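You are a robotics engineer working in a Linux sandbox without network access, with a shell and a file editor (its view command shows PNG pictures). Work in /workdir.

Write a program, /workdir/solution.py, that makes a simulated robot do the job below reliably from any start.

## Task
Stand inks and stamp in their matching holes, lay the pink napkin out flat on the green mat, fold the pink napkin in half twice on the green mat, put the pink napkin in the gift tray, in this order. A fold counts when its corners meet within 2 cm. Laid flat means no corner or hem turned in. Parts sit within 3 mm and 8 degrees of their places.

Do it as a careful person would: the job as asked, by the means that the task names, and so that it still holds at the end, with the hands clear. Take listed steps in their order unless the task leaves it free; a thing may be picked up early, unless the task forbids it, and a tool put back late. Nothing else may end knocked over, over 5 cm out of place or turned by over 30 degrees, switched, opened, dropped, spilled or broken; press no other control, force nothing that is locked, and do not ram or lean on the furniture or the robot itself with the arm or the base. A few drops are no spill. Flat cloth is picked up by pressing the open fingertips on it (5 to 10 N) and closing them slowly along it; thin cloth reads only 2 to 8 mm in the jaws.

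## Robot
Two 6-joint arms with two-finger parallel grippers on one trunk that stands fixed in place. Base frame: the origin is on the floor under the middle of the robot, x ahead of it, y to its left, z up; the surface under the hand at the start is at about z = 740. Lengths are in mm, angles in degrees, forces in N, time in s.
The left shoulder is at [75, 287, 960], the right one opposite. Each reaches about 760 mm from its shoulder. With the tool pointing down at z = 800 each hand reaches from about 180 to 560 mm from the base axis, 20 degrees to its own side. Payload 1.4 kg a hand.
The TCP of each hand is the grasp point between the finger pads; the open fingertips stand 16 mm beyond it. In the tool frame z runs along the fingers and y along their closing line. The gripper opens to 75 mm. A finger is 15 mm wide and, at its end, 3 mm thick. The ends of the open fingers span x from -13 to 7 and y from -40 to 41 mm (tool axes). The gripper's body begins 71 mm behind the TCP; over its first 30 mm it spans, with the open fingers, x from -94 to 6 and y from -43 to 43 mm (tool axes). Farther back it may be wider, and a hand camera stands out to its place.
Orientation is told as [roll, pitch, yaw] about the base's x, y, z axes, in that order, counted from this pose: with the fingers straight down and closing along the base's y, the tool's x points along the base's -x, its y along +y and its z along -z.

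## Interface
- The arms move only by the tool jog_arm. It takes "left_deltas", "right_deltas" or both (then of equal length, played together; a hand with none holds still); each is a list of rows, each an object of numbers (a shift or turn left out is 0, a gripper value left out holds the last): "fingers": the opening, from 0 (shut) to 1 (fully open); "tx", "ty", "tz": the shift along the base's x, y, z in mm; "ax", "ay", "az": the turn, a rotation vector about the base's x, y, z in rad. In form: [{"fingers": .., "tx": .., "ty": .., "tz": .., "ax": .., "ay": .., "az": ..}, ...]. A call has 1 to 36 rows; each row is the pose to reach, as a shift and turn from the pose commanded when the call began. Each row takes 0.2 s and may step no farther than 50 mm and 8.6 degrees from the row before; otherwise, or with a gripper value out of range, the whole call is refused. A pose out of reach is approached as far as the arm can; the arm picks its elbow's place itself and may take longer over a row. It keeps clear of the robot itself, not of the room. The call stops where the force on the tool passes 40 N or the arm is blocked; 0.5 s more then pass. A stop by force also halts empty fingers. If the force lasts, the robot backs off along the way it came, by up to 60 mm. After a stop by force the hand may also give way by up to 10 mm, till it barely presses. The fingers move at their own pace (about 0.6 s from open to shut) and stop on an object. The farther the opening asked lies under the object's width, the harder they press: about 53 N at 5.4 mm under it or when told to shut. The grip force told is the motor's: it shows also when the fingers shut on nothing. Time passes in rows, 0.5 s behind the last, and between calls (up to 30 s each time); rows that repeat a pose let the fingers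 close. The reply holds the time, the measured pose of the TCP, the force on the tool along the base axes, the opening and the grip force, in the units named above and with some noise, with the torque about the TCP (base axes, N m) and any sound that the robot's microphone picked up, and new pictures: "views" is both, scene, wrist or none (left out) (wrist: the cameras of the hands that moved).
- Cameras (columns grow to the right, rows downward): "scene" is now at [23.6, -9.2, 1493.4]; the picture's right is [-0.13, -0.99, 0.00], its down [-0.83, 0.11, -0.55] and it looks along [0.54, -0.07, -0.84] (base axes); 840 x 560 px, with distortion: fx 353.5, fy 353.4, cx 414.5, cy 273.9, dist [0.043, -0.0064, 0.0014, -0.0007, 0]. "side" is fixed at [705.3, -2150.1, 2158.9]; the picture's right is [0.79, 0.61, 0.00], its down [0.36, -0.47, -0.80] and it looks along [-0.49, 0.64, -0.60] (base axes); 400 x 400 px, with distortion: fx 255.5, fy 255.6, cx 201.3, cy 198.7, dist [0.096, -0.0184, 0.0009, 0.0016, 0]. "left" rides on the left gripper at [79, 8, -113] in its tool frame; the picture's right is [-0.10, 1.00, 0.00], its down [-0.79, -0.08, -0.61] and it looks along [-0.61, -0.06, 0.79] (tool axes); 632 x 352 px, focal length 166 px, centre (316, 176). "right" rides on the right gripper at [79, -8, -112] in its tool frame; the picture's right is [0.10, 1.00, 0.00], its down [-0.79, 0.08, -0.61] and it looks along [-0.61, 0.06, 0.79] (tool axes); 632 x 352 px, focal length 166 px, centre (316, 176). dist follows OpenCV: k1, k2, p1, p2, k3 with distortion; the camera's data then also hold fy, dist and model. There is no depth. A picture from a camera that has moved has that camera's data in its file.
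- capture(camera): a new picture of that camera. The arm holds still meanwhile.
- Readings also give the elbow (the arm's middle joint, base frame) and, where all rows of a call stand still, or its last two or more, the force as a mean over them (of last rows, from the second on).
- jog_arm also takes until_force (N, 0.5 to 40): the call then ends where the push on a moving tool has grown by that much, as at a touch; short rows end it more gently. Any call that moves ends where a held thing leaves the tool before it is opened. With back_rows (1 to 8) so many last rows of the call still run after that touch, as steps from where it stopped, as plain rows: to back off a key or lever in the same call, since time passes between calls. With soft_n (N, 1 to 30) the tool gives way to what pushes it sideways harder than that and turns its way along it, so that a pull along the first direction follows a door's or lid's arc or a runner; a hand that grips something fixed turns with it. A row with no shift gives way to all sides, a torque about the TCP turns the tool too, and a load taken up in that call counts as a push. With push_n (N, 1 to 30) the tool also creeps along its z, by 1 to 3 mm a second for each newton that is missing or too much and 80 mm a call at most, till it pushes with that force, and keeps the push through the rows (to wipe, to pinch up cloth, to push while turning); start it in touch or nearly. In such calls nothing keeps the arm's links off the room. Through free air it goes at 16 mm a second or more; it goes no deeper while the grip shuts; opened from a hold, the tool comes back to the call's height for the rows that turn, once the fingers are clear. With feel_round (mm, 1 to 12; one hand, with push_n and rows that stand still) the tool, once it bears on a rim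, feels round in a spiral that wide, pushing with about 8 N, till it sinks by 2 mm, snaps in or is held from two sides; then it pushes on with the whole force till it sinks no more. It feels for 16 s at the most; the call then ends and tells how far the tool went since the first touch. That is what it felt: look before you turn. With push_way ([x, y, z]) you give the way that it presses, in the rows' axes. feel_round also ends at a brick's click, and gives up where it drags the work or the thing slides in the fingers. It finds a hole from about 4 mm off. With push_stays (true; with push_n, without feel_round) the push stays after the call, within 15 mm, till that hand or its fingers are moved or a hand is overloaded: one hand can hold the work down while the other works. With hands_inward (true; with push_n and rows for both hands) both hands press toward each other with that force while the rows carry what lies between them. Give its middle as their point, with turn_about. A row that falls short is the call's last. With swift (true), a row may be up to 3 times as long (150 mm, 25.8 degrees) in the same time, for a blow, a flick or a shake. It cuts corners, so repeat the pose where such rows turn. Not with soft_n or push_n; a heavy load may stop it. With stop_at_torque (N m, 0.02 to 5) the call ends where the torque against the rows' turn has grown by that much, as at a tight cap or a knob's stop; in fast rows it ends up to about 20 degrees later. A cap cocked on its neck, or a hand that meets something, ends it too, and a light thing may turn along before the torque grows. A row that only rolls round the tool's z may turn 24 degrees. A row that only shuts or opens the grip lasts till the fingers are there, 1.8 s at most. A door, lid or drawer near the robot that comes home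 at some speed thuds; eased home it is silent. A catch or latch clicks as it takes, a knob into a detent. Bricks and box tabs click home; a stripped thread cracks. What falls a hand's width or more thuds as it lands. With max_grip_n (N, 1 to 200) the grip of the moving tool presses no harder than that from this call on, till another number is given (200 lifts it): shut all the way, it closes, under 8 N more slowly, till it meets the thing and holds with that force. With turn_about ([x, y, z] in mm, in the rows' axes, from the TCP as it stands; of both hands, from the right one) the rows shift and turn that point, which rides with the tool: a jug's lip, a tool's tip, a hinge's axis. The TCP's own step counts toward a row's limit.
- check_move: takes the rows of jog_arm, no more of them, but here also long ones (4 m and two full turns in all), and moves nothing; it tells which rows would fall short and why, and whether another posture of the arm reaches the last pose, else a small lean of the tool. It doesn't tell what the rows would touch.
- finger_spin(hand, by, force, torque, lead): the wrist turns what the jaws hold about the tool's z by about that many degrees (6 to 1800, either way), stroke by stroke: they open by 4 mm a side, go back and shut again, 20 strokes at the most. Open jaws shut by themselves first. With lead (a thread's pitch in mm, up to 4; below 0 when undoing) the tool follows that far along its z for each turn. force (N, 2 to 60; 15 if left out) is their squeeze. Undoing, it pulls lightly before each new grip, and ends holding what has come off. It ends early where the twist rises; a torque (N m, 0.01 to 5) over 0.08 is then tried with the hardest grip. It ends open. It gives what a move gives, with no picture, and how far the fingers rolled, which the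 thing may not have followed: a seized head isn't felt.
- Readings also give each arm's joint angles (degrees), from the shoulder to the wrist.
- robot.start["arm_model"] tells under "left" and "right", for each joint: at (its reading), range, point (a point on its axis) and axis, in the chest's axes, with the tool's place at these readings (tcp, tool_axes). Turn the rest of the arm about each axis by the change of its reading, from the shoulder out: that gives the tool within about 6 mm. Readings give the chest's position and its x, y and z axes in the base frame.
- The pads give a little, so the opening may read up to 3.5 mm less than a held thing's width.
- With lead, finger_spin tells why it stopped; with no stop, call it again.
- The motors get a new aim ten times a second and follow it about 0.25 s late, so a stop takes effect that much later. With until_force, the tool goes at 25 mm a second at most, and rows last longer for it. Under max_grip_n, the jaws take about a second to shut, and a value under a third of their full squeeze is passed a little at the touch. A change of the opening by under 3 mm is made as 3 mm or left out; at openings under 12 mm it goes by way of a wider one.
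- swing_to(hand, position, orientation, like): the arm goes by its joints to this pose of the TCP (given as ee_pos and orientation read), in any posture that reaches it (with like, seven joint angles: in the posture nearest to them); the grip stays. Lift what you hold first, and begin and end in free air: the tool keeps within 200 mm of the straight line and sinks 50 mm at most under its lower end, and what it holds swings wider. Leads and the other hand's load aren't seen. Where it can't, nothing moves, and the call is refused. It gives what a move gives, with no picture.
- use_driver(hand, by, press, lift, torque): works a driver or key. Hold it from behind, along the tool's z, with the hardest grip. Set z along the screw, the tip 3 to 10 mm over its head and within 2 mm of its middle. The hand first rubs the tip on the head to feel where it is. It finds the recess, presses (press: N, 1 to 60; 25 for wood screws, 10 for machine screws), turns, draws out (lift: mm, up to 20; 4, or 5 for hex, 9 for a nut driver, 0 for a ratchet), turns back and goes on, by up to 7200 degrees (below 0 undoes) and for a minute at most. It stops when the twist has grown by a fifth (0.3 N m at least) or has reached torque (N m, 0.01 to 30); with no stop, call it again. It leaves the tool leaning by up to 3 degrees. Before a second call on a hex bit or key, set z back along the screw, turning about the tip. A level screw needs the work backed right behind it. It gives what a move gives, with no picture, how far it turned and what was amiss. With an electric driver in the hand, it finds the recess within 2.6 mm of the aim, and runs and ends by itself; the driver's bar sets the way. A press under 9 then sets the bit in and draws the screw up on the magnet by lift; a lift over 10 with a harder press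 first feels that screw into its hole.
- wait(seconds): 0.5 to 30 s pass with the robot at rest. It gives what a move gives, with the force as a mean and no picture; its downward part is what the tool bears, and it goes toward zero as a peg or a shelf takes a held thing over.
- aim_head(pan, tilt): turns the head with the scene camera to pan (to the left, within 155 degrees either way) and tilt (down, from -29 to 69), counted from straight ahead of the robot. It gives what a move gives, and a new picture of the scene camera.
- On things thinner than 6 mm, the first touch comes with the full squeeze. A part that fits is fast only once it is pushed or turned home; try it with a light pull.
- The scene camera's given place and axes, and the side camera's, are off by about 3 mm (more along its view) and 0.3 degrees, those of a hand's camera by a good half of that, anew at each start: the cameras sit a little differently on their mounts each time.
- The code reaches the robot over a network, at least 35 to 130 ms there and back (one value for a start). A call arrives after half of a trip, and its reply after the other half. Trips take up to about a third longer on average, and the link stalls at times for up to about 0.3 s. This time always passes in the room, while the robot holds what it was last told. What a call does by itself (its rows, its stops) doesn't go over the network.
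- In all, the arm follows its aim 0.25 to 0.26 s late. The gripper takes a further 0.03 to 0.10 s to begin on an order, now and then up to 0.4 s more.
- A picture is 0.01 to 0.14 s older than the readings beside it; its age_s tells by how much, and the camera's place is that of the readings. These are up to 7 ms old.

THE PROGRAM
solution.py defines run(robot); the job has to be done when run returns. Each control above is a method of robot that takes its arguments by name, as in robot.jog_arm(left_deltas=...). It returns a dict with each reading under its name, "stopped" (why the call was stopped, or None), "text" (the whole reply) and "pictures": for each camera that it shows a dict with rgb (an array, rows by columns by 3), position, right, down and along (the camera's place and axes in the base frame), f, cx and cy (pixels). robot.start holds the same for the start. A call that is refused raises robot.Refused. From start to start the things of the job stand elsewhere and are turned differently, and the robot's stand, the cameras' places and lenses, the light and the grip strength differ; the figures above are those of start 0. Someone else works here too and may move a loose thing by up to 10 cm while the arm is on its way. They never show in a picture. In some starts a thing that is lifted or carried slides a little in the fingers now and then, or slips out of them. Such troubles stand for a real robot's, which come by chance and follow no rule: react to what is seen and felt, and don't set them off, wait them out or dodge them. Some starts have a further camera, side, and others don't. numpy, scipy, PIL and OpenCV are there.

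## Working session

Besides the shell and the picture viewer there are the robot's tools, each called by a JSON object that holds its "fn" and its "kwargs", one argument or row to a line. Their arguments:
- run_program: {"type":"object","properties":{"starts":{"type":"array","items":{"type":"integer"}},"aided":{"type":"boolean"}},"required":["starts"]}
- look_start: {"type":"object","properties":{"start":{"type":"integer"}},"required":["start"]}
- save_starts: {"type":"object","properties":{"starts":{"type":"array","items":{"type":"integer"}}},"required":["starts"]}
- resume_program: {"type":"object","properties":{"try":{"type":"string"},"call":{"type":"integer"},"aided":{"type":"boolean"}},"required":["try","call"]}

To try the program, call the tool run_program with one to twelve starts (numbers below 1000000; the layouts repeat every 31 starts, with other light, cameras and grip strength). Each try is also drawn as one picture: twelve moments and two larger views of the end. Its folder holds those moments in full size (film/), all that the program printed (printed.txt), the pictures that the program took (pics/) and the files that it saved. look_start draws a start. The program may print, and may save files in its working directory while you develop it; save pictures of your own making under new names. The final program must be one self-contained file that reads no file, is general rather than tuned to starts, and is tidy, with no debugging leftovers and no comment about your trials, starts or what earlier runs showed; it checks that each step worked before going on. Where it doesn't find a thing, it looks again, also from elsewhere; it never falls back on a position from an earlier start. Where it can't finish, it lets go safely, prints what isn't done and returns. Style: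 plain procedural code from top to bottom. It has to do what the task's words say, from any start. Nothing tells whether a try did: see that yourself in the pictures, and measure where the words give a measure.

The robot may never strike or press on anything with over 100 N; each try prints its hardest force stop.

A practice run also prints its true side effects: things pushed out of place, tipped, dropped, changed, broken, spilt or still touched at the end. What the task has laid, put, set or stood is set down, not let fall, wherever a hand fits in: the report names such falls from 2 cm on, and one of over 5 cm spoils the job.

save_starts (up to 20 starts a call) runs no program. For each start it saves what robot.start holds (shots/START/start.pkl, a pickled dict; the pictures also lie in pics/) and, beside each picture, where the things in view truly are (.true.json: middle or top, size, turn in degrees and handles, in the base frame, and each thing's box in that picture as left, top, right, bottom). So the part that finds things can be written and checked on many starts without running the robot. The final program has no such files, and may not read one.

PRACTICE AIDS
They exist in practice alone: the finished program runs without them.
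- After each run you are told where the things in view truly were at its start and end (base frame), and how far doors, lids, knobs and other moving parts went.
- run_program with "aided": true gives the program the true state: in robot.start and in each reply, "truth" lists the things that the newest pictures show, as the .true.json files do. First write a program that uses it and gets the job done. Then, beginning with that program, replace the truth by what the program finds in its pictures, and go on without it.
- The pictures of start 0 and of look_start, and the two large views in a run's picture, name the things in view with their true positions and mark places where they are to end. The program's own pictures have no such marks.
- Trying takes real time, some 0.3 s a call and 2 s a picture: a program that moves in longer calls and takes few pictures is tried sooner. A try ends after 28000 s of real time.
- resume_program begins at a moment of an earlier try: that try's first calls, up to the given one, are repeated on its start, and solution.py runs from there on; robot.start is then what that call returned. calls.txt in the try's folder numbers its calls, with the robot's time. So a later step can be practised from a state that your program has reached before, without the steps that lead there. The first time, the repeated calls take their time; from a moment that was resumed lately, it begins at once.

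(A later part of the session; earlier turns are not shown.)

```bash
cd /workdir; cat dev/p4_cloth.py
```

```text
# ---------------------------------------------------------------- seeing the napkin

NAPKIN = 312.0
CLOTH_Z = 744.0


def resampled(line, spacing=2.0):
    closed = np.vstack([line, line[:1]])
    run = np.r_[0, np.cumsum(np.linalg.norm(np.diff(closed, axis=0), axis=1))]
    return np.stack([np.interp(np.arange(0, run[-1], spacing), run, closed[:, k]) for k in (0, 1)], 1)


def napkin_outline(pic, mat, z=CLOTH_Z):
    """The napkin's outline at a height, anticlockwise with a point every 2 mm, or None."""
    low = mat[:2] + [-300, -640]
    cells = low + 2.0 * np.moveaxis(np.indices((350, 600)), 0, -1)
    pixels = project(pic, np.dstack([cells, np.full(cells.shape[:2], z)]))
    mask = ((sample(likeness(pic, 'pink'), pixels) > 0.5) & in_picture(pic, pixels)).astype(np.uint8)
    mask = cv2.morphologyEx(cv2.morphologyEx(mask, cv2.MORPH_CLOSE, square(3)), cv2.MORPH_OPEN, square(3))
    line = max(cv2.findContours(mask, cv2.RETR_EXTERNAL, cv2.CHAIN_APPROX_NONE)[0], key=cv2.contourArea, default=None)
    if line is None or cv2.contourArea(line) < 1000:
        return None
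    line = low + 2.0 * line[:, 0, ::-1]
    line = resampled(gaussian_filter1d(line, 1.5, axis=0, mode='wrap')[::1 if area(line) > 0 else -1])
    outward = unit(np.roll(line, -2, 0) - np.roll(line, 2, 0))[:, ::-1] * [1, -1]
    offsets = np.arange(-7, 7.1, 1.0)
    scans = line[:, None] + outward[:, None] * offsets[:, None]
    colours = sample(smooth(pic, 0.7) / pic['white'], project(pic, np.dstack([scans, np.full(scans.shape[:2], z)])))
    redness = colours[..., 0] - colours[..., 1]
    fall = redness[:, :-4] - redness[:, 4:]
    weights = np.maximum(fall - 0.6 * fall.max(1, keepdims=True), 0) + 1e-9
    shifts = gaussian_filter1d(weights @ offsets[2:-2] / weights.sum(1), 1.5, mode='wrap')
    return resampled(line + outward * shifts[:, None])


def area(line):
    return cv2.contourArea(np.float32(line), True)


def depth_in(line, points):
    """How far points lie inside an outline."""
    line = np.float32(line[::2])
    return np.array([cv2.pointPolygonTest(line, (float(x), float(y)), True) for x, y in points[:, :2]])


def corner_at(line, index):
    """The corner near a point of the outline: its tip, its angle, its two edges' ways and how far they run straight."""
    line = np.roll(line, -index, 0)
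    ways, middles, runs = [], [], []
    for edge in (line, line[::-1]):
        middle = edge[4:22].mean(0)
        way = np.linalg.svd(edge[4:22] - middle)[2][0]
        way *= np.sign(way @ (middle - line[0]))
        run = 22
        while run < min(170, len(edge) // 2):
            chord = unit(edge[run] - edge[4])
            if np.abs((edge[4:run] - edge[4]) @ [chord[1], -chord[0]]).max() > 4:
                break
            run += 1
        ways, middles, runs = ways + [way], middles + [middle], runs + [2.0 * run]
    angle = (heading(ways[1]) - heading(ways[0])) % 360
    tip = line[0]
    if 50 < angle < 130:
        tip = middles[0] + ways[0] * np.linalg.solve(np.c_[ways[0], -ways[1]], middles[1] - middles[0])[0]
    return {'tip': tip, 'angle': angle, 'ways': ways, 'runs': runs, 'blunt': np.linalg.norm(line - tip, axis=1).min(),
            'index': index}


def corners_of(line):
    """All corners that stick out of the outline."""
    ahead, behind = unit(np.roll(line, -12, 0) - line), unit(line - np.roll(line, 12, 0))
    turn = np.degrees(np.arctan2(behind[:, 0] * ahead[:, 1] - behind[:, 1] * ahead[:, 0], (ahead * behind).sum(1)))
    peaks = np.flatnonzero((turn == maximum_filter1d(turn, 21, mode='wrap')) & (turn > min(35, turn.max() - 1)))
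    return [corner_at(line, index) for index in peaks]


def doubt(corner):
    """How unlike a flat corner of the napkin a corner of its outline is."""
    return abs(corner['angle'] - 90) + 3 * max(corner['blunt'] - 3, 0) + sum(max(90 - run, 0) for run in corner['runs']) / 4


def four_corners(line):
    """Where the four straight sides that fit an outline meet, anticlockwise from the far right."""
    box = cv2.boxPoints(cv2.minAreaRect(np.float32(line))).astype(float)
    box = box[np.argsort([(heading(corner - box.mean(0)) + 90) % 360 for corner in box])]
    sides = []
    for start, end in zip(box, np.roll(box, -1, 0)):
        along, inward = to_frame(np.r_[start, np.radians(heading(end - start))], line).T
        size, breadth = np.linalg.norm(end - start), inward.max()
        near = line[(np.abs(along - size / 2) < 0.38 * size) & (inward < breadth / 4)]
        sides.append(cv2.fitLine(np.float32(near if len(near) > 5 else [start, end]), cv2.DIST_HUBER, 2, 0.01, 0.01).reshape(2, 2))
    return np.array([b + v * np.linalg.solve(np.c_[u, -v], b - a)[1] for (u, a), (v, b) in zip(np.roll(sides, 1, 0), sides)])


def frame_of(corners):
    ahead = unit(corners[0] + corners[1] - corners[2] - corners[3])
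    left = unit(corners[1] + corners[2] - corners[0] - corners[3])
    return np.r_[corners.mean(0), np.radians(heading(ahead + [left[1], -left[0]]))]


def roughness(line):
    """By how many mm the worst corner, hem or side of an outline falls short of the flat napkin's."""
    corners = four_corners(line)
    dent = depth_in(resampled(corners), line).max()
    blunt = np.linalg.norm(line[:, None] - corners, axis=2).min(0).max()
    notch = depth_in(resampled(cv2.convexHull(np.float32(line))[:, 0]), line).max()
    short = NAPKIN - np.linalg.norm(corners - np.roll(corners, 1, 0), axis=1).min()
    return max(dent, 0.7 * blunt, notch, 0.7 * short, NAPKIN - area(line) / NAPKIN)


def look_at_napkin(S, sides=tuple(SIDES), z=CLOTH_Z):
    """Takes these hands out of the way and gives the napkin's outline."""
    withdraw(S, sides)
    pic = head_picture(S)
    line = napkin_outline(pic, S['mat'], z)
    keep(S, dict(pic, line=line), S.get('tag', ''))  #DEV
    naplog(S.get('tag', ''))  #DEV
    if line is None:
        raise Trouble('the napkin is not in view')
    return line


# ---------------------------------------------------------------- handling the napkin

def stance(S, side, xy, yaw, opening):
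    """The cost and the lean with which a hand that faces yaw can press its fingertips on the table at a point."""
    points, best = hand_points(opening), (np.inf, None)
    for lean in sorted(range(-15, 55, 3), key=lambda lean: abs(lean - 4)):
        cost = abs(lean - 4) / 3
        if cost < best[0]:
            low, high = (tips_at(at(xy, MAT_Z + z), tool(yaw, lean)) for z in (-14, 60))
            spare = min(margin(S, side, *low), margin(S, side, *high))
            if spare > 3:
                gap = min(room(S, side, low, points), room(S, side, high, points))
                best = min(best, (cost + 0.6 * max(12 - spare, 0) + max(8 - gap, 0) + 20 * max(-gap, 0), lean),
                           key=lambda entry: entry[0])
    return best


def bite_near(S, side, line, target, opening=34.0, inset=13.0):
    """The best (cost, point, yaw, lean) for pinching near a target with both fingertips on the napkin."""
    bearing = heading(target - arm_base(side))
    spots = target + grid(np.arange(-56, 57, 4), np.arange(-56, 57, 4))
    spots = spots[depth_in(line, spots) > inset]
    best = (np.inf, None, None, None)
    for turn in sorted(range(-90, 91, 15), key=abs):
        half = toward(bearing + turn + 90) * opening / 2
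        good = spots[np.minimum(depth_in(line, spots + half), depth_in(line, spots - half)) > inset]
        if len(good):
            spot = good[np.linalg.norm(good - target, axis=1).argmin()]
            cost = np.linalg.norm(spot - target) / 2 + abs(turn) / 10
            if cost < best[0]:
                effort, lean = stance(S, side, spot, bearing + turn, opening)
                best = min(best, (cost + effort, spot, bearing + turn, lean), key=lambda entry: entry[0])
    return best


def pressing(S, side, pose, force):
    """The pose to aim at so that the fingertips press straight down with a force where this pose puts them."""
    q = joints_for(S, side, *pose)
    heights = [p[2] + TIP * R[2, 2] for p, R in (forward(side, q + change) for change in 1e-3 * np.eye(7, 6))]
    return true_pose(side, S['model'][side], q - force * (np.array(heights[:6]) - heights[6]) / STIFFNESS)


def over(bites, height):
    """The poses that have the fingertips at a height over the mat at each (point, yaw, lean)."""
    return {side: tips_at(at(xy, MAT_Z + height), tool(yaw, lean)) for side, (xy, yaw, lean) in bites.items()}


def come_down(S, bites, opening):
    """Brings the open fingertips to just above the cloth.  False if they did not get there."""
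    for side, pose in over(bites, 70).items():
        if np.linalg.norm(pose[0] - S['aim'][side][0]) > 70 and not travel(S, side, pose, fingers={side: opening}):
            return False
    if not (move(S, over(bites, 35), hold=1, fingers=dict.fromkeys(bites, opening)) and move(S, over(bites, 10), step=15, hold=1)):
        return False
    settle(S, bites, 2, 3)
    return True


def press(S, bites, force):
    return move(S, {side: [pose, pressing(S, side, pose, force)] for side, pose in over(bites, 0).items()}, step=10, hold=2)


def pinch(S, bites, opening=34.0):
    """Presses the open fingertips on the cloth at each (point, yaw, lean), shuts them and lifts a little."""
    if not come_down(S, bites, opening):
        return False
    for _ in range(3):
        press(S, bites, 6.0)
        pressed = [np.r_[tips(S, side) - bites[side][0], S['reply'][side + '_force'][2]] for side in bites]  #DEV
        if grip(S, {side: np.linspace(min(width(S, side), opening), 0, 8)[1:] for side in bites}, rows=7):
            break
    misses = [tips(S, side) - bites[side][0] for side in bites]  #DEV
    move(S, {side: [pose, over(bites, 28)[side]] for side, pose in over(bites, 4).items()}, step=12, hold=1)
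    say('pinch', [(side, np.r_[tuple(b)]) for side, b in bites.items()], pressed, misses, [width(S, side) for side in bites])  #DEV
    return all(holds_cloth(S, side) for side in bites)


def holds_cloth(S, side):
    return 0.9 < width(S, side) < 22


def tips(S, side):
    p, R = hand(S, side)
    return (p + TIP * R[:, 2])[:2]


def aloft(S, side, xy, z, yaw=None, lean=2, roll=0):
    """The pose with the fingertips at a point, or as near to it as the arm reaches."""
    xy = np.array(xy[:2], float)
    while not (found := reaching(S, side, at(xy, z), yaw, lean, 6, roll)):
        xy -= 5 * unit(xy - arm_base(side) - 450 * unit(xy - arm_base(side)))
    return tips_at(at(xy, z), tool(*found, roll))


def frames_round(S, turns):
    return grid(np.arange(230, 720, 5), S['mat'][1] + np.arange(-420, 150, 5), np.radians(turns))


def in_frames(frames, points):
    """The same points laid out in each of many frames."""
    c, s = np.cos(frames[:, 2:]), np.sin(frames[:, 2:])
    u, v = np.array(points, float).T
    return np.dstack([frames[:, :1] + c * u - s * v, frames[:, 1:2] + s * u + c * v])


def oblong(back, front, half):
    return np.array([(back, -half), (front, -half), (front, half), (back, half)], float)


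def best_frame(S, frames, footprint, reaches, on_mat=0.0, extra=0.0):
    """Of these frames, the one where a footprint is clear of the tray and these (side, point, limit) are in reach."""
    covered = in_frames(frames, resampled(np.array(footprint, float), 25))
    gaps = off_tray(S, covered)
    cost = extra + 2 * np.maximum(S['mat'][:2] + [-205, -420] - covered, 0).max((1, 2))
    cost += on_mat * np.maximum(np.abs(to_frame(S['mat'], in_frames(frames, footprint))) - MAT_SIZE / 2 + 25, 0).max(1).sum(1)
    cost += 0.3 * np.maximum(25 - gaps.min(1), 0) ** 2 + 40 * (gaps < 1).sum(1)
    for side, point, limit in reaches:
        point = in_frames(frames, [point])[:, 0]
        far = np.linalg.norm(point - arm_base(side), axis=1)
        cost += np.maximum(far - limit, 0) ** 2 / 100 + np.maximum(260 - far, 0) + np.maximum(265 - point[:, 0], 0)
    return frames[cost.argmin()]


def lay(S, frame, length, holds, slack=0.0, drag=90.0):
    """Lifts the held napkin clear and lays it down so that it trails from the frame's origin along its x.

    holds gives each hand's (y in the frame, yaw, roll).  Two hands part by up to slack more, till the napkin is taut.
    """
    def point(side, ahead):
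        return from_frame(frame, [ahead, holds[side][0] + np.sign(holds[side][0]) * wider], 0)[:2]

    def stage(ahead, z):
        return {side: aloft(S, side, point(side, ahead), z, yaw, 2, roll) for side, (_, yaw, roll) in holds.items()}

    top, run, wider = MAT_Z + length + 12, length + drag, 0.0
    while run > length and not all(point(side, run)[0] > max(250, S['mat'][0] - 200)
                                   and reaching(S, side, at(point(side, run), top), yaw, 2, 6, roll)
                                   for side, (_, yaw, roll) in holds.items()):
        run -= 5
    start, rise = stage(run, top), {}
    for side, (_, _, roll) in holds.items():
        (p, R), (far, turned) = S['aim'][side], start[side]
        spot, R_half = between((p + TIP * R[:, 2], R), (far + TIP * turned[:, 2], turned), 0.4)
        half_way = aloft(S, side, spot, MAT_Z + max(0.65 * length, 150), heading(R_half[:, 0]) + 180, 2, roll)
        rise[side] = [(p + UP * 50, R), half_way, start[side]][0 if p[2] < top else 2:]
    if not move(S, rise, step=32, hold=3):
        return False
    settle(S, holds, 4, 1)
    for _ in range(int(slack / 7)):
        wider += 7
        move(S, stage(run, top), hold=1)
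        settle(S, holds, 4, 1)
        lack = (np.linalg.norm(point('left', run) - point('right', run)) - np.linalg.norm(tips(S, 'left') - tips(S, 'right'))) / 2
        if lack > 7:
            wider -= lack
            break
    naplog('up run %d wider %d' % (run, wider))  #DEV
    late = 0.6 * (run - length)
    stages = [stage(late + (run - late) * share, MAT_Z + 24 + (top - MAT_Z - 24) * share) for share in (0.8, 0.6, 0.4, 0.2, 0)]
    stages.append(stage(0, MAT_Z + 16))
    return (move(S, {side: [poses[side] for poses in stages] for side in holds}, step=26, hold=1)
            and all(holds_cloth(S, side) for side in holds))


def release(S, sides=tuple(SIDES), opening=40.0):
    """Lets go of the napkin on the table.  What still hangs from a hand is first brought down over the mat."""
    def heights(z):
        return {side: (at(S['aim'][side][0], z - TIP * S['aim'][side][1][2, 2]), S['aim'][side][1]) for side in sides}

    empty = [side for side in sides if width(S, side) > 22]
    withdraw(S, empty)
    sides = [side for side in sides if side not in empty]
    if any(hand(S, side)[0][2] > MAT_Z + 75 for side in sides):
        spots = {side: S['mat'][:2] + [-30, -80 + 100 * SIDES[side] * (len(sides) - 1)] for side in sides}
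        move(S, {side: [aloft(S, side, spot, z) for z in (max(S['aim'][side][0][2], 900), 800)] for side, spot in spots.items()}, step=28)
    if sides:
        move(S, heights(MAT_Z + 6), step=14, hold=1)
        grip(S, dict.fromkeys(sides, opening))
        move(S, heights(MAT_Z + 70), step=22)


# ---------------------------------------------------------------- laying the napkin out flat

def trail_from_corner(S, line):
    """Lays the napkin along its diagonal from a corner in the right hand.  Gives the outline, or None."""
    options = [(doubt(corner) / 2, corner['tip']) for corner in corners_of(line)]
    for count in range(2):
        bites = [(cost + 15 * S['dice'].random(), bite_near(S, 'right', line, target))
                 for cost, target in sorted(options, key=lambda option: option[0])[:5]]
        cost, (effort, *bite) = min(bites, key=lambda entry: entry[0] + entry[1][0])
        if effort == np.inf:
            return None
        frame = best_frame(S, frames_round(S, np.arange(40, 101, 10)), [(0, 0), (260, -130), (430, 0), (260, 150)],
                           [('right', (0, 0), 350), ('right', (490, 0), 590), ('left', (270, -60), 500)])
        if not (pinch(S, {'right': bite}) and lay(S, frame, 400, {'right': (0, None, 0)})):
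            return None
        S['tag'] = 'kite'  #DEV
        line = look_at_napkin(S, ['left'])
        far = np.linalg.norm(line - tips(S, 'right'), axis=1)
        say('kite', frame, far.max())  #DEV
        if far.max() > 330 or count:
            return line
        release(S)
        options = [(0, line[far.argmax()])]


def open_out(S, line):
    """Keeps one corner in the right hand while the left hand works its way to the next, laying the napkin from both."""
    line, dropped = trail_from_corner(S, line), None
    for _ in range(3):
        if line is None or not holds_cloth(S, 'right'):
            return
        held, options = tips(S, 'right'), []
        axis = np.r_[held, np.radians(heading(line[np.linalg.norm(line - held, axis=1).argmax()] - held))]
        for corner in corners_of(line):
            ahead, aside = to_frame(axis, line[corner['index']])
            if ahead > 100 and abs(aside) > 25 and (dropped is None or np.linalg.norm(corner['tip'] - dropped) > 110):
                effort, *bite = bite_near(S, 'left', line, corner['tip'])
                cost = effort + abs(np.hypot(ahead, aside) - 285) / 2 + doubt(corner) / 4 - min(abs(aside), 100) / 4
                options.append((cost, bite))
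                say('shoulder', line[corner['index']], round(ahead), round(aside), round(corner['angle']), round(min(effort, 999)), round(min(cost, 999)))  #DEV
        cost, bite = min(options, key=lambda option: option[0], default=(np.inf, None))
        if cost == np.inf:
            return
        if pinch(S, {'left': bite}):
            frame = best_frame(S, frames_round(S, [180]), [(0, -160), (300, -210), (320, 150), (0, 160)],
                               [('left', (0, -140), 600), ('right', (0, 140), 600), ('left', (370, -140), 520)])
            half = np.linalg.norm(tips(S, 'left') - tips(S, 'right')) / 2
            say('lay', frame, half)  #DEV
            if not lay(S, frame, 290, {side: (sign * (10 - min(half, 140)), 0, 0) for side, sign in SIDES.items()}, 70):
                return
            dropped = tips(S, 'left')
        release(S, ['left'])
        S['tag'] = 'chord'  #DEV
        line = look_at_napkin(S, ['left'])
        if area(line) > 0.75 * NAPKIN ** 2 or best_edge(line)[0] < 45:
            return


def best_edge(line):
    """The (doubt, left corner, right corner) of the near or far edge of the napkin that lies most open."""
    best = (np.inf, None, None)
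    for first, second in itertools.permutations(corners_of(line), 2):
        chord = second['tip'] - first['tip']
        stretch = np.roll(line, -first['index'], 0)[:(second['index'] - first['index']) % len(line)]
        bulge = np.abs((stretch - first['tip']) @ unit([chord[1], -chord[0]])).max()
        cost = doubt(first) + doubt(second) + abs(np.linalg.norm(chord) - NAPKIN) + 2 * max(bulge - 5, 0)
        if abs(chord[1]) > 0.7 * np.linalg.norm(chord) and cost < best[0]:
            best = (cost, second['tip'], first['tip']) if chord[1] > 0 else (cost, first['tip'], second['tip'])
    return best


def flat_place(S, way):
    """The frame for the flat napkin, toward the mat's far (1) or near (-1) edge."""
    frames = grid([S['mat'][0] + 24 * way], S['mat'][1] + np.arange(-130, 60, 4), np.radians([-6, -3, 0, 3, 6]))
    return best_frame(S, frames, oblong(-157, 157, 157), [(side, (0, 135 * sign), 450) for side, sign in SIDES.items()],
                      4.0, 200 * np.abs(frames[:, 2]))


def spread(S, line, left, right):
    """Takes the napkin by two neighbouring corners and lays it out on the mat."""
    opening, inset = 36.0, 14.0
    along = unit(left - right)
    ahead = np.array([along[1], -along[0]])
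    way = np.sign((line.mean(0) - left) @ ahead)
    bites = {}
    for side, corner in (('left', left), ('right', right)):
        spot = corner + (way * inset - 2) * ahead - SIDES[side] * (opening / 2 + inset + 1) * along
        for _ in range(15):
            if depth_in(line, spot + 2 * ahead + np.outer([-1, 1], along) * opening / 2).min() > inset - 2:
                break
            spot = spot + 2 * (way * ahead - SIDES[side] * along)
        effort, lean = stance(S, side, spot, heading(ahead), opening)
        if effort > 60:
            return False
        bites[side] = spot, heading(ahead), lean
    half = np.linalg.norm(bites['left'][0] - bites['right'][0]) / 2
    place = flat_place(S, -way)
    start = from_frame(place, [way * (inset - NAPKIN / 2), 0], 0)
    frame = np.r_[np.clip(start[0], 270, 660), start[1], place[2] + np.radians(90 - 90 * way)]
    yaw = np.degrees(place[2])
    say('spread', way, frame, half)  #DEV
    if not (pinch(S, bites, opening) and lay(S, frame, NAPKIN - inset, {side: (sign * way * half, yaw, 0) for side, sign in SIDES.items()})):
        return True

    def poses(out, z, force=0):
        spots = {side: from_frame(frame, [0, sign * way * (half + out)], 0) for side, sign in SIDES.items()}
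        return {side: pressing(S, side, aloft(S, side, spot, MAT_Z + z, yaw), force) for side, spot in spots.items()}

    move(S, poses(-4, 0, 2), step=8, hold=1)
    move(S, poses(20, 0, 2), step=4.4, fingers=dict.fromkeys(SIDES, np.linspace(0, opening + 4, 7)[1:]), hold=2)
    move(S, poses(20, 60), step=20)
    return True


def pull_smooth(S, line):
    """Presses on the two leading corners and slides the napkin along the mat, which draws it smooth."""
    corners = four_corners(line)
    now = frame_of(corners)
    way = 1 if now[0] < S['mat'][0] else -1
    goal = flat_place(S, way)
    P = S.get('P', {})  #DEV
    bites, ends = {}, {}
    for side, sign in SIDES.items():
        spot = to_frame(now, corners[{(1, -1): 0, (1, 1): 1, (-1, 1): 2, (-1, -1): 3}[way, sign]]) - [way * 30, sign * 38]
        start, end = from_frame(now, spot, 0)[:2], from_frame(goal, spot + [0, sign * P.get('part', 8)], 0)[:2]
        options = []
        for yaw in -sign * np.array([0, 25, 50, 75]):
            (cost, lean), (later, leaned) = stance(S, side, start, yaw, 24), stance(S, side, end, yaw, 24)
            options.append((cost + later + abs(yaw) / 10, yaw, lean, leaned))
        cost, yaw, lean, leaned = min(options, key=lambda option: option[0])
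        if cost > 100:
            return False
        bites[side], ends[side] = (start, yaw, lean), (end, yaw, leaned)
    say('pull', way, now, goal, bites, P)  #DEV
    force = P.get('force', 4.0)  #DEV
    if come_down(S, bites, 24) and press(S, bites, force):
        move(S, {side: pressing(S, side, pose, force) for side, pose in over(ends, 0).items()}, step=8, hold=2)
        say('pulled', [np.r_[tips(S, side) - ends[side][0], S['reply'][side + '_force'][2]] for side in SIDES])  #DEV
        lifted = {side: hand(S, side) for side in SIDES}
        move(S, {side: [(p + UP * 3, R), (p + UP * 50, R)] for side, (p, R) in lifted.items()}, step=18)
    return True


def middle_bites(S, line):
    """Bites for both hands, facing each other, at the ends of the flat napkin's middle line; None if out of reach."""
    corners = four_corners(line)
    ends = {'left': (corners[1] + corners[2]) / 2, 'right': (corners[0] + corners[3]) / 2}
    bites = {}
    for side, sign in SIDES.items():
        inward = sign * unit(ends['right'] - ends['left'])
        spot = ends[side] + 20 * inward
        effort, lean = stance(S, side, spot, heading(inward), 34)
        if effort > 30:
            return None
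        bites[side] = spot, heading(inward), lean
    return bites


def lay_flat(S):
    """Works on the napkin till it lies flat on the mat, ready for folding.  Gives its outline."""
    pulls = spreads = 0
    for count in range(45):
        line = look_at_napkin(S)
        opened = area(line) > 0.8 * NAPKIN ** 2
        rough = roughness(line) if opened else np.inf
        edge = best_edge(line)
        say('RESULT', S['tag'], flat_errors(S), 'edge', round(min(edge[0], 999)), 'area %.3f rough %.1f' % (area(line) / 312 ** 2, rough))  #DEV
        if rough < 6.5 + count / 15 and off_rim(S['mat'], line).max() < 0 and middle_bites(S, line):
            return line
        S['P'] = dict(part=S['dice'].choice([4, 12]).item(), force=S['dice'].choice([2.5, 5.0]).item())  #DEV
        if rough < 32 and pulls < 3 and np.linalg.norm(line.mean(0) - flat_place(S, 0)[:2]) < 90 and pull_smooth(S, line):
            pulls += 1
            S['tag'] = 'pull'  #DEV
        elif edge[0] < (200 if opened else 70) and spreads < 5 and spread(S, line, *edge[1:]):
            pulls, spreads = 0, spreads + 1
            S['tag'] = 'spread'  #DEV
        else:
            open_out(S, line)
            pulls, spreads = 3, 0
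            S['tag'] = 'open'  #DEV
        release(S)
    raise Trouble('the napkin does not come to lie flat')
```

```bash
cd /workdir; cat dev/p5_fold.py; echo ------; cat dev/exp21.py; echo -----; cat dev/harness.py dev/explib.py dev/build.py dev/mock.py
```

```text
# ---------------------------------------------------------------- folding the napkin and putting it in the tray

def fold_once(S, line):
    """Lifts the flat napkin along its middle line and lays it down doubled."""
    bites = middle_bites(S, line)
    half = np.linalg.norm(bites['left'][0] - bites['right'][0]) / 2
    frames = frames_round(S, [180])
    frame = best_frame(S, frames, oblong(0, 165, 160), [('left', (0, -half), 490), ('right', (0, half), 490), ('left', (230, -half), 600)], 4.0)
    say('fold once', frame, half)  #DEV
    F = S['F']  #DEV
    return pinch(S, bites) and lay(S, frame, NAPKIN / 2, {side: (-sign * (half + F['taut']), -90 * sign, 0) for side, sign in SIDES.items()})


def rolled(S, side, xy, z, yaw, roll):
    """The pose with the fingertips at a point and the hand rolled over to its own side."""
    return aloft(S, side, xy, z, yaw, 2, -SIDES[side] * roll)


def fold_again(S, line):
    """Lifts the doubled napkin along its short middle line, one hand behind the other, and lays it down in four layers."""
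    corners = four_corners(line)
    F = S['F']  #DEV
    far, near = (corners[0] + corners[1]) / 2, (corners[2] + corners[3]) / 2
    yaw = np.degrees(frame_of(corners)[2])
    far, near = far - 20 * toward(yaw), near + 20 * toward(yaw)
    half = np.linalg.norm(far - near) / 2
    first, second = ('left', 'right') if far[1] > 0 else ('right', 'left')
    if not pinch(S, {first: (far, yaw, stance(S, first, far, yaw, 34)[1])}):
        return False
    move(S, {first: rolled(S, first, far, MAT_Z + 18, yaw, 52)}, hold=1)
    settle(S, [first], 2, 2)
    keep(S, head_picture(S), 'first')  #DEV
    if not pinch(S, {second: (near, yaw, stance(S, second, near, yaw, 34)[1])}):
        return False
    keep(S, head_picture(S), 'second')  #DEV
    move(S, {first: rolled(S, first, far, MAT_Z + 40, yaw, 35), second: rolled(S, second, near, MAT_Z + 40, yaw, 35)})
    frames = frames_round(S, [-90])
    frame = best_frame(S, frames, oblong(-10, 170, 85), [(side, (run, aside), 520) for side, aside in ((first, half), (second, -half))
                                                       for run in (0, 220)], 4.0)
    say('fold again', first, frame, half)  #DEV
    holds = {first: (half + F['taut'], 0, -35 * SIDES[first]), second: (-half - F['taut'], 0, -35 * SIDES[second])}
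    return lay(S, frame, NAPKIN / 2, holds, drag=70)


def put_in_tray(S, line):
    """Lifts the folded napkin by its last fold and lays it on the tray's floor."""
    corners = four_corners(line)
    F = S['F']  #DEV
    fold, yaw = (corners[1] + corners[2]) / 2, heading(corners[1] - corners[2])
    spot = fold + F['inset'] * toward(yaw - 90)
    yaw -= F['turn']
    bite = spot, yaw, stance(S, 'left', spot, yaw, 34)[1]
    options = []
    for turn in S['tray'][2] + np.radians([0, 90, 180, 270]):
        middle = from_frame(S['tray'], FLOOR_MIDDLE, 0)[:2]
        frame = np.r_[middle - (84 - F['inset'] / 2) * toward(np.degrees(turn)), turn]
        for flip in (0, 180):
            facing = wrap(np.degrees(turn) + 90 - F['turn'] + flip)
            cost = stance(dict(S, tray=S['tray'] + [0, 2000, 0]), 'left', frame[:2], facing, 30)[0]
            cost += 0.2 * abs(wrap(facing - heading(frame[:2] - arm_base('left')))) + 100 * (np.cos(turn - S['tray'][2] - np.pi / 2) > 0.7)
            options.append((cost, frame, facing))
    cost, frame, facing = min(options, key=lambda option: option[0])
    say('into tray', cost, frame, facing, np.degrees(frame[2] - S['tray'][2]).round())  #DEV
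    if not pinch(S, {'left': bite}):
        return False
    move(S, {'left': aloft(S, 'left', spot, 985, yaw)}, step=28)
    move(S, {'left': aloft(S, 'left', from_frame(frame, [150, 0], 0), 985, facing)}, step=28)
    return lay(S, frame, NAPKIN / 2 + 6, {'left': (0, facing, 0)}, drag=F['drag'])
------
def run(robot):
    S=restore(robot);rng=np.random.default_rng(1)
    try:
        line=look_at_napkin(S);C=four_corners(line);yaw=np.degrees(frame_of(C)[2])
        far,near=(C[0]+C[1])/2-20*toward(yaw),(C[2]+C[3])/2+20*toward(yaw);half=np.linalg.norm(far-near)/2
        pinch(S,{'left':(near,yaw,stance(S,'left',near,yaw,34)[1])});naplog('B')
        move(S,{'left':rolled(S,'left',near,MAT_Z+18,yaw,52)},hold=1);settle(S,['left'],2,2)
        pinch(S,{'right':(far,yaw,stance(S,'right',far,yaw,34)[1])});naplog('A')
        move(S,{'left':rolled(S,'left',near,MAT_Z+60,yaw,30),'right':rolled(S,'right',far,MAT_Z+60,yaw,35)});naplog('lift')
        frame=np.r_[S['mat'][0]-85,S['mat'][1]-30,np.radians(15)];L=156
        def stage(a,h,rA,rB,taut): return {'right':aloft(S,'right',from_frame(frame,[a,-half-taut],0),MAT_Z+h,-75,2,rA),'left':aloft(S,'left',from_frame(frame,[a,half+taut],0),MAT_Z+h,-75,25,-rB)}
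        def go(pts,*v,**k):
            st=[stage(a,h,*v) for a,h in pts];move(S,{s:[p[s] for p in st] for s in SIDES},**k)
        move(S,{'left':rolled(S,'left',near,MAT_Z+170,yaw,20),'right':rolled(S,'right',far,MAT_Z+170,yaw,45)})
        for k in range(10):
            rA,rB=[(52,0),(40,10),(60,-10),(30,20),(52,0)][k%5];taut=[4,12][k//5];a1,late=(70,30)
            run=a1+late+L-44
            go([(run*.6,L*.8),(run,L+16)][k==0:],rA,rB,taut,step=32,hold=3);settle(S,SIDES,4,1);up=nap()
            go([(run-a1,L-20),(late,24),(0,14)],rA,rB,taut,step=26,hold=2)
            say('LAY',rA,rB,taut,to_frame(frame,nap()).astype(int).tolist(),gaps().max(),'up',up[:,2],[width(S,s) for s in SIDES])
            keep(S,head_picture(S),'laid')
            if not all(holds_cloth(S,s) for s in SIDES): break
        release(S,opening=30);shown(S,'fold2');checkpoint(S,'twice')
    except Exception: print(traceback.format_exc())
-----

# ---- development harness
import pickle, base64, zlib, time
np.set_printoptions(precision=1, suppress=True, linewidth=200)
DEV = {'calls': 0, 'truth': {}, 'n': 0, 'T0': time.time()}
class Wrap:
    def __init__(self, robot):
        self.r = robot; self.start = robot.start; self.Refused = robot.Refused; self.note(robot.start)
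    def note(self, rep):
        for t in rep.get('truth', []) or []:
            DEV['truth'][t['name'] + ('_top' if 'top' in t else '')] = t
        if 't' in rep: DEV['t'] = rep['t']
    def __getattr__(self, name):
        def call(**k):
            DEV['calls'] += 1
            rep = getattr(self.r, name)(**k); self.note(rep)
            odd = [l for l in rep['text'].split('\n') if not l.startswith(('t:', 'left_', 'right_', 'chest', 'head pan', 'left joints allow', 'right joints allow', 'taken', 'hardest', 'stops so far', 'stopped'))]
            if odd: print('NOTE', DEV['calls'], odd)
            return rep
        return call
def nap():
    t = DEV['truth']['pink napkin']; return np.array(t['own_corners'])
def say(*a):
    print('[%d %.0fs r%.0f]' % (DEV['calls'], DEV.get('t', 0), time.time() - DEV['T0']), *a)
def naplog(tag):
    t = DEV['truth'].get('pink napkin')
    if t: say(tag, 'open', t['lies_open'], 'top', t['top_z'], np.array(t['own_corners']).astype(int).tolist(), {k: v for k, v in t.items() if k not in ('name', 'centre', 'corners', 'top_z', 'own_corners', 'lies_open', 'box')} or '')
def keep(S, pic, tag=''):
    DEV['n'] += 1
    pickle.dump((pic, dict(DEV['truth']), {s: hand(S, s) for s in SIDES}, {s: width(S, s) for s in SIDES}, S.get('mat')), open('p%03d_%s_%s.pkl' % (DEV['calls'], pic.get('side', 'head'), tag), 'wb'))
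    return pic
def checkpoint(S, tag):
    d = {k: v for k, v in S.items() if k not in ('robot', 'reply')}
    pickle.dump((d, DEV['calls'], DEV['truth']), open('ck_%s.pkl' % tag, 'wb')); say('checkpoint', tag)
def restore(robot):
    d, DEV['calls'], DEV['truth'] = pickle.loads(zlib.decompress(base64.b64decode(RESUME)))
    robot = Wrap(robot)
    S = dict(d, robot=robot, reply=robot.start)
    if 't' not in robot.start:
        S['reply'] = robot.wait(seconds=0.5)
    return S
RESUME = None
def leads(S): return {s: np.degrees(S['command'][s] - joints_read(S, s)).round(1).tolist() for s in SIDES}
NAMES = dict(blue='blue ink bottle', red='red ink bottle', yellow='yellow ink bottle', green='green ink bottle', brown='snowflake stamp')
def truth_error(S, colour, foot):
    T = DEV['truth']
    if NAMES[colour] not in T: return None
    return foot[:2] - T[NAMES[colour]]['centre'][:2] - S['mat'][:2] + T['green mat_top']['top'][:2], T[NAMES[colour]]['tilt']
def truth_hole(colour):
    T = DEV['truth']
    if NAMES[colour] not in T: return None
    t, b = T['gift tray'], T[NAMES[colour]]
    return b['centre'][:2] - from_frame(np.r_[t['centre'][:2], np.radians(t['yaw'])], HOLES[colour], 0)[:2], b['foot_top_z'][0], b['tilt']
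def corners(S): return nap()[:,:2]+S['mat'][:2]-DEV['truth']['green mat_top']['top'][:2]

import traceback
def flat_errors(S):
    C=nap()[:,:2];return np.array([np.linalg.norm(C[k]-C[k-1]) for k in range(4)]+[np.linalg.norm(C[0]-C[2]),np.linalg.norm(C[1]-C[3])]).astype(int)
def gaps():
    C=nap();return np.array([np.linalg.norm(C[a]-C[b]) for a,b in ((0,1),(2,3),(1,2),(3,0),(0,2),(1,3))]).astype(int)
def shown(S,tag):
    S['tag']=tag;line=look_at_napkin(S);C=four_corners(line)
    say('RESULT',tag,gaps(),np.linalg.norm(C-np.roll(C,1,0),axis=1).astype(int),np.array(cv2.minAreaRect(np.float32(line))[1]).astype(int),int(area(line)**.5),S.get('F'));return line
import sys,base64,zlib,pickle,glob
# build.py exp.py [checkpoint.pkl]
s=''.join(open(f).read() for f in sorted(glob.glob('/workdir/dev/p[0-9]_*.py')))
if sys.argv[1]=='final':
    s+=open('/workdir/dev/main.py').read()
    s=''.join(l for l in s.splitlines(True) if '#DEV' not in l)
else:
    s+=open('/workdir/dev/harness.py').read()+open('/workdir/dev/explib.py').read()
    if len(sys.argv)>2:
        b=open(sys.argv[2],'rb').read()
        s+='RESUME = %r\n'%base64.b64encode(zlib.compress(b)).decode()
        print('resume at call',pickle.loads(b)[1])
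    s+=open('/workdir/dev/'+sys.argv[1]).read()
compile(s,'solution.py','exec')
open('/workdir/solution.py','w').write(s)
# mock.py checkpoint.pkl head pictures...  : runs solution.py on a perfect robot that shows these pictures in turn
import sys,pickle,base64,zlib,os,numpy as np
src=open('/workdir/solution.py').read();G={};exec(compile(src,'solution.py','exec'),G)
ck=open(sys.argv[1],'rb').read();G['RESUME']=base64.b64encode(zlib.compress(ck)).decode();S0=pickle.loads(ck)[0]
pics=[pickle.load(open(f,'rb'))[0] for f in sys.argv[2:]];os.chdir('/tmp/x')
Rot=G['Rotation'];DOWN=G['DOWN']
class Mock:
    Refused=ValueError
    def __init__(s):
        s.pose={k:G['forward'](k,S0['command'][k]) for k in ('left','right')};s.w=dict(left=75,right=75);s.t=0;s.start=s.reply()
    def reply(s):
        r={'t':s.t,'stopped':None,'text':'t: 0','pictures':{k:s.pic(k) for k in s.pose}}
        for k,(p,R) in s.pose.items():
            r[k+'_ee_pos']=list(p);r[k+'_orientation']=list(Rot.from_matrix(R@DOWN).as_euler('xyz',degrees=True));r[k+'_width']=s.w[k];r[k+'_force']=[0,0,0];r[k+'_joint angles']=[0]*7
        return r
    def pic(s,k):
        p,R=s.pose[k];A=R@np.array([[0,1,0],[-.79,0,-.61],[-.61,0,.79]]).T
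        return dict(rgb=np.zeros((352,632,3),np.uint8),position=p+R@[79,0,-112],right=A[:,0],down=A[:,1],along=A[:,2],f=166,cx=316,cy=176)
    def jog_arm(s,**k):
        for side in s.pose:
            rows=k.get(side+'_deltas')
            if not rows: continue
            p0,R0=last=s.pose[side];assert len(rows)<=36
            for r in rows:
                p=p0+[r.get(a,0) for a in('tx','ty','tz')];R=G['rot']([r.get(a,0) for a in('ax','ay','az')])@R0
                assert np.linalg.norm(p-last[0])<=50 and np.degrees(np.linalg.norm(G['rotvec'](R@last[1].T)))<=8.6
                last=p,R
                if 'fingers' in r: s.w[side]=max(75*r['fingers'],1.5)
            s.pose[side]=last;n=len(rows)
            if os.environ.get('V'): print('   ',side,n,(p+16*R[:,2]).round(),np.degrees(G['inverse'](side,p,R)).round(),s.w[side])
        s.t+=0.2*n+0.6;return s.reply()
    def wait(s,**k): return s.reply()
    def aim_head(s,**k): return s.capture()
    def capture(s,**k):
        r=s.reply();r['pictures']={'scene':G['nudged'](pics.pop(0) if len(pics)>1 else pics[0],-S0['head error'])};return r
G['run'](Mock())
```

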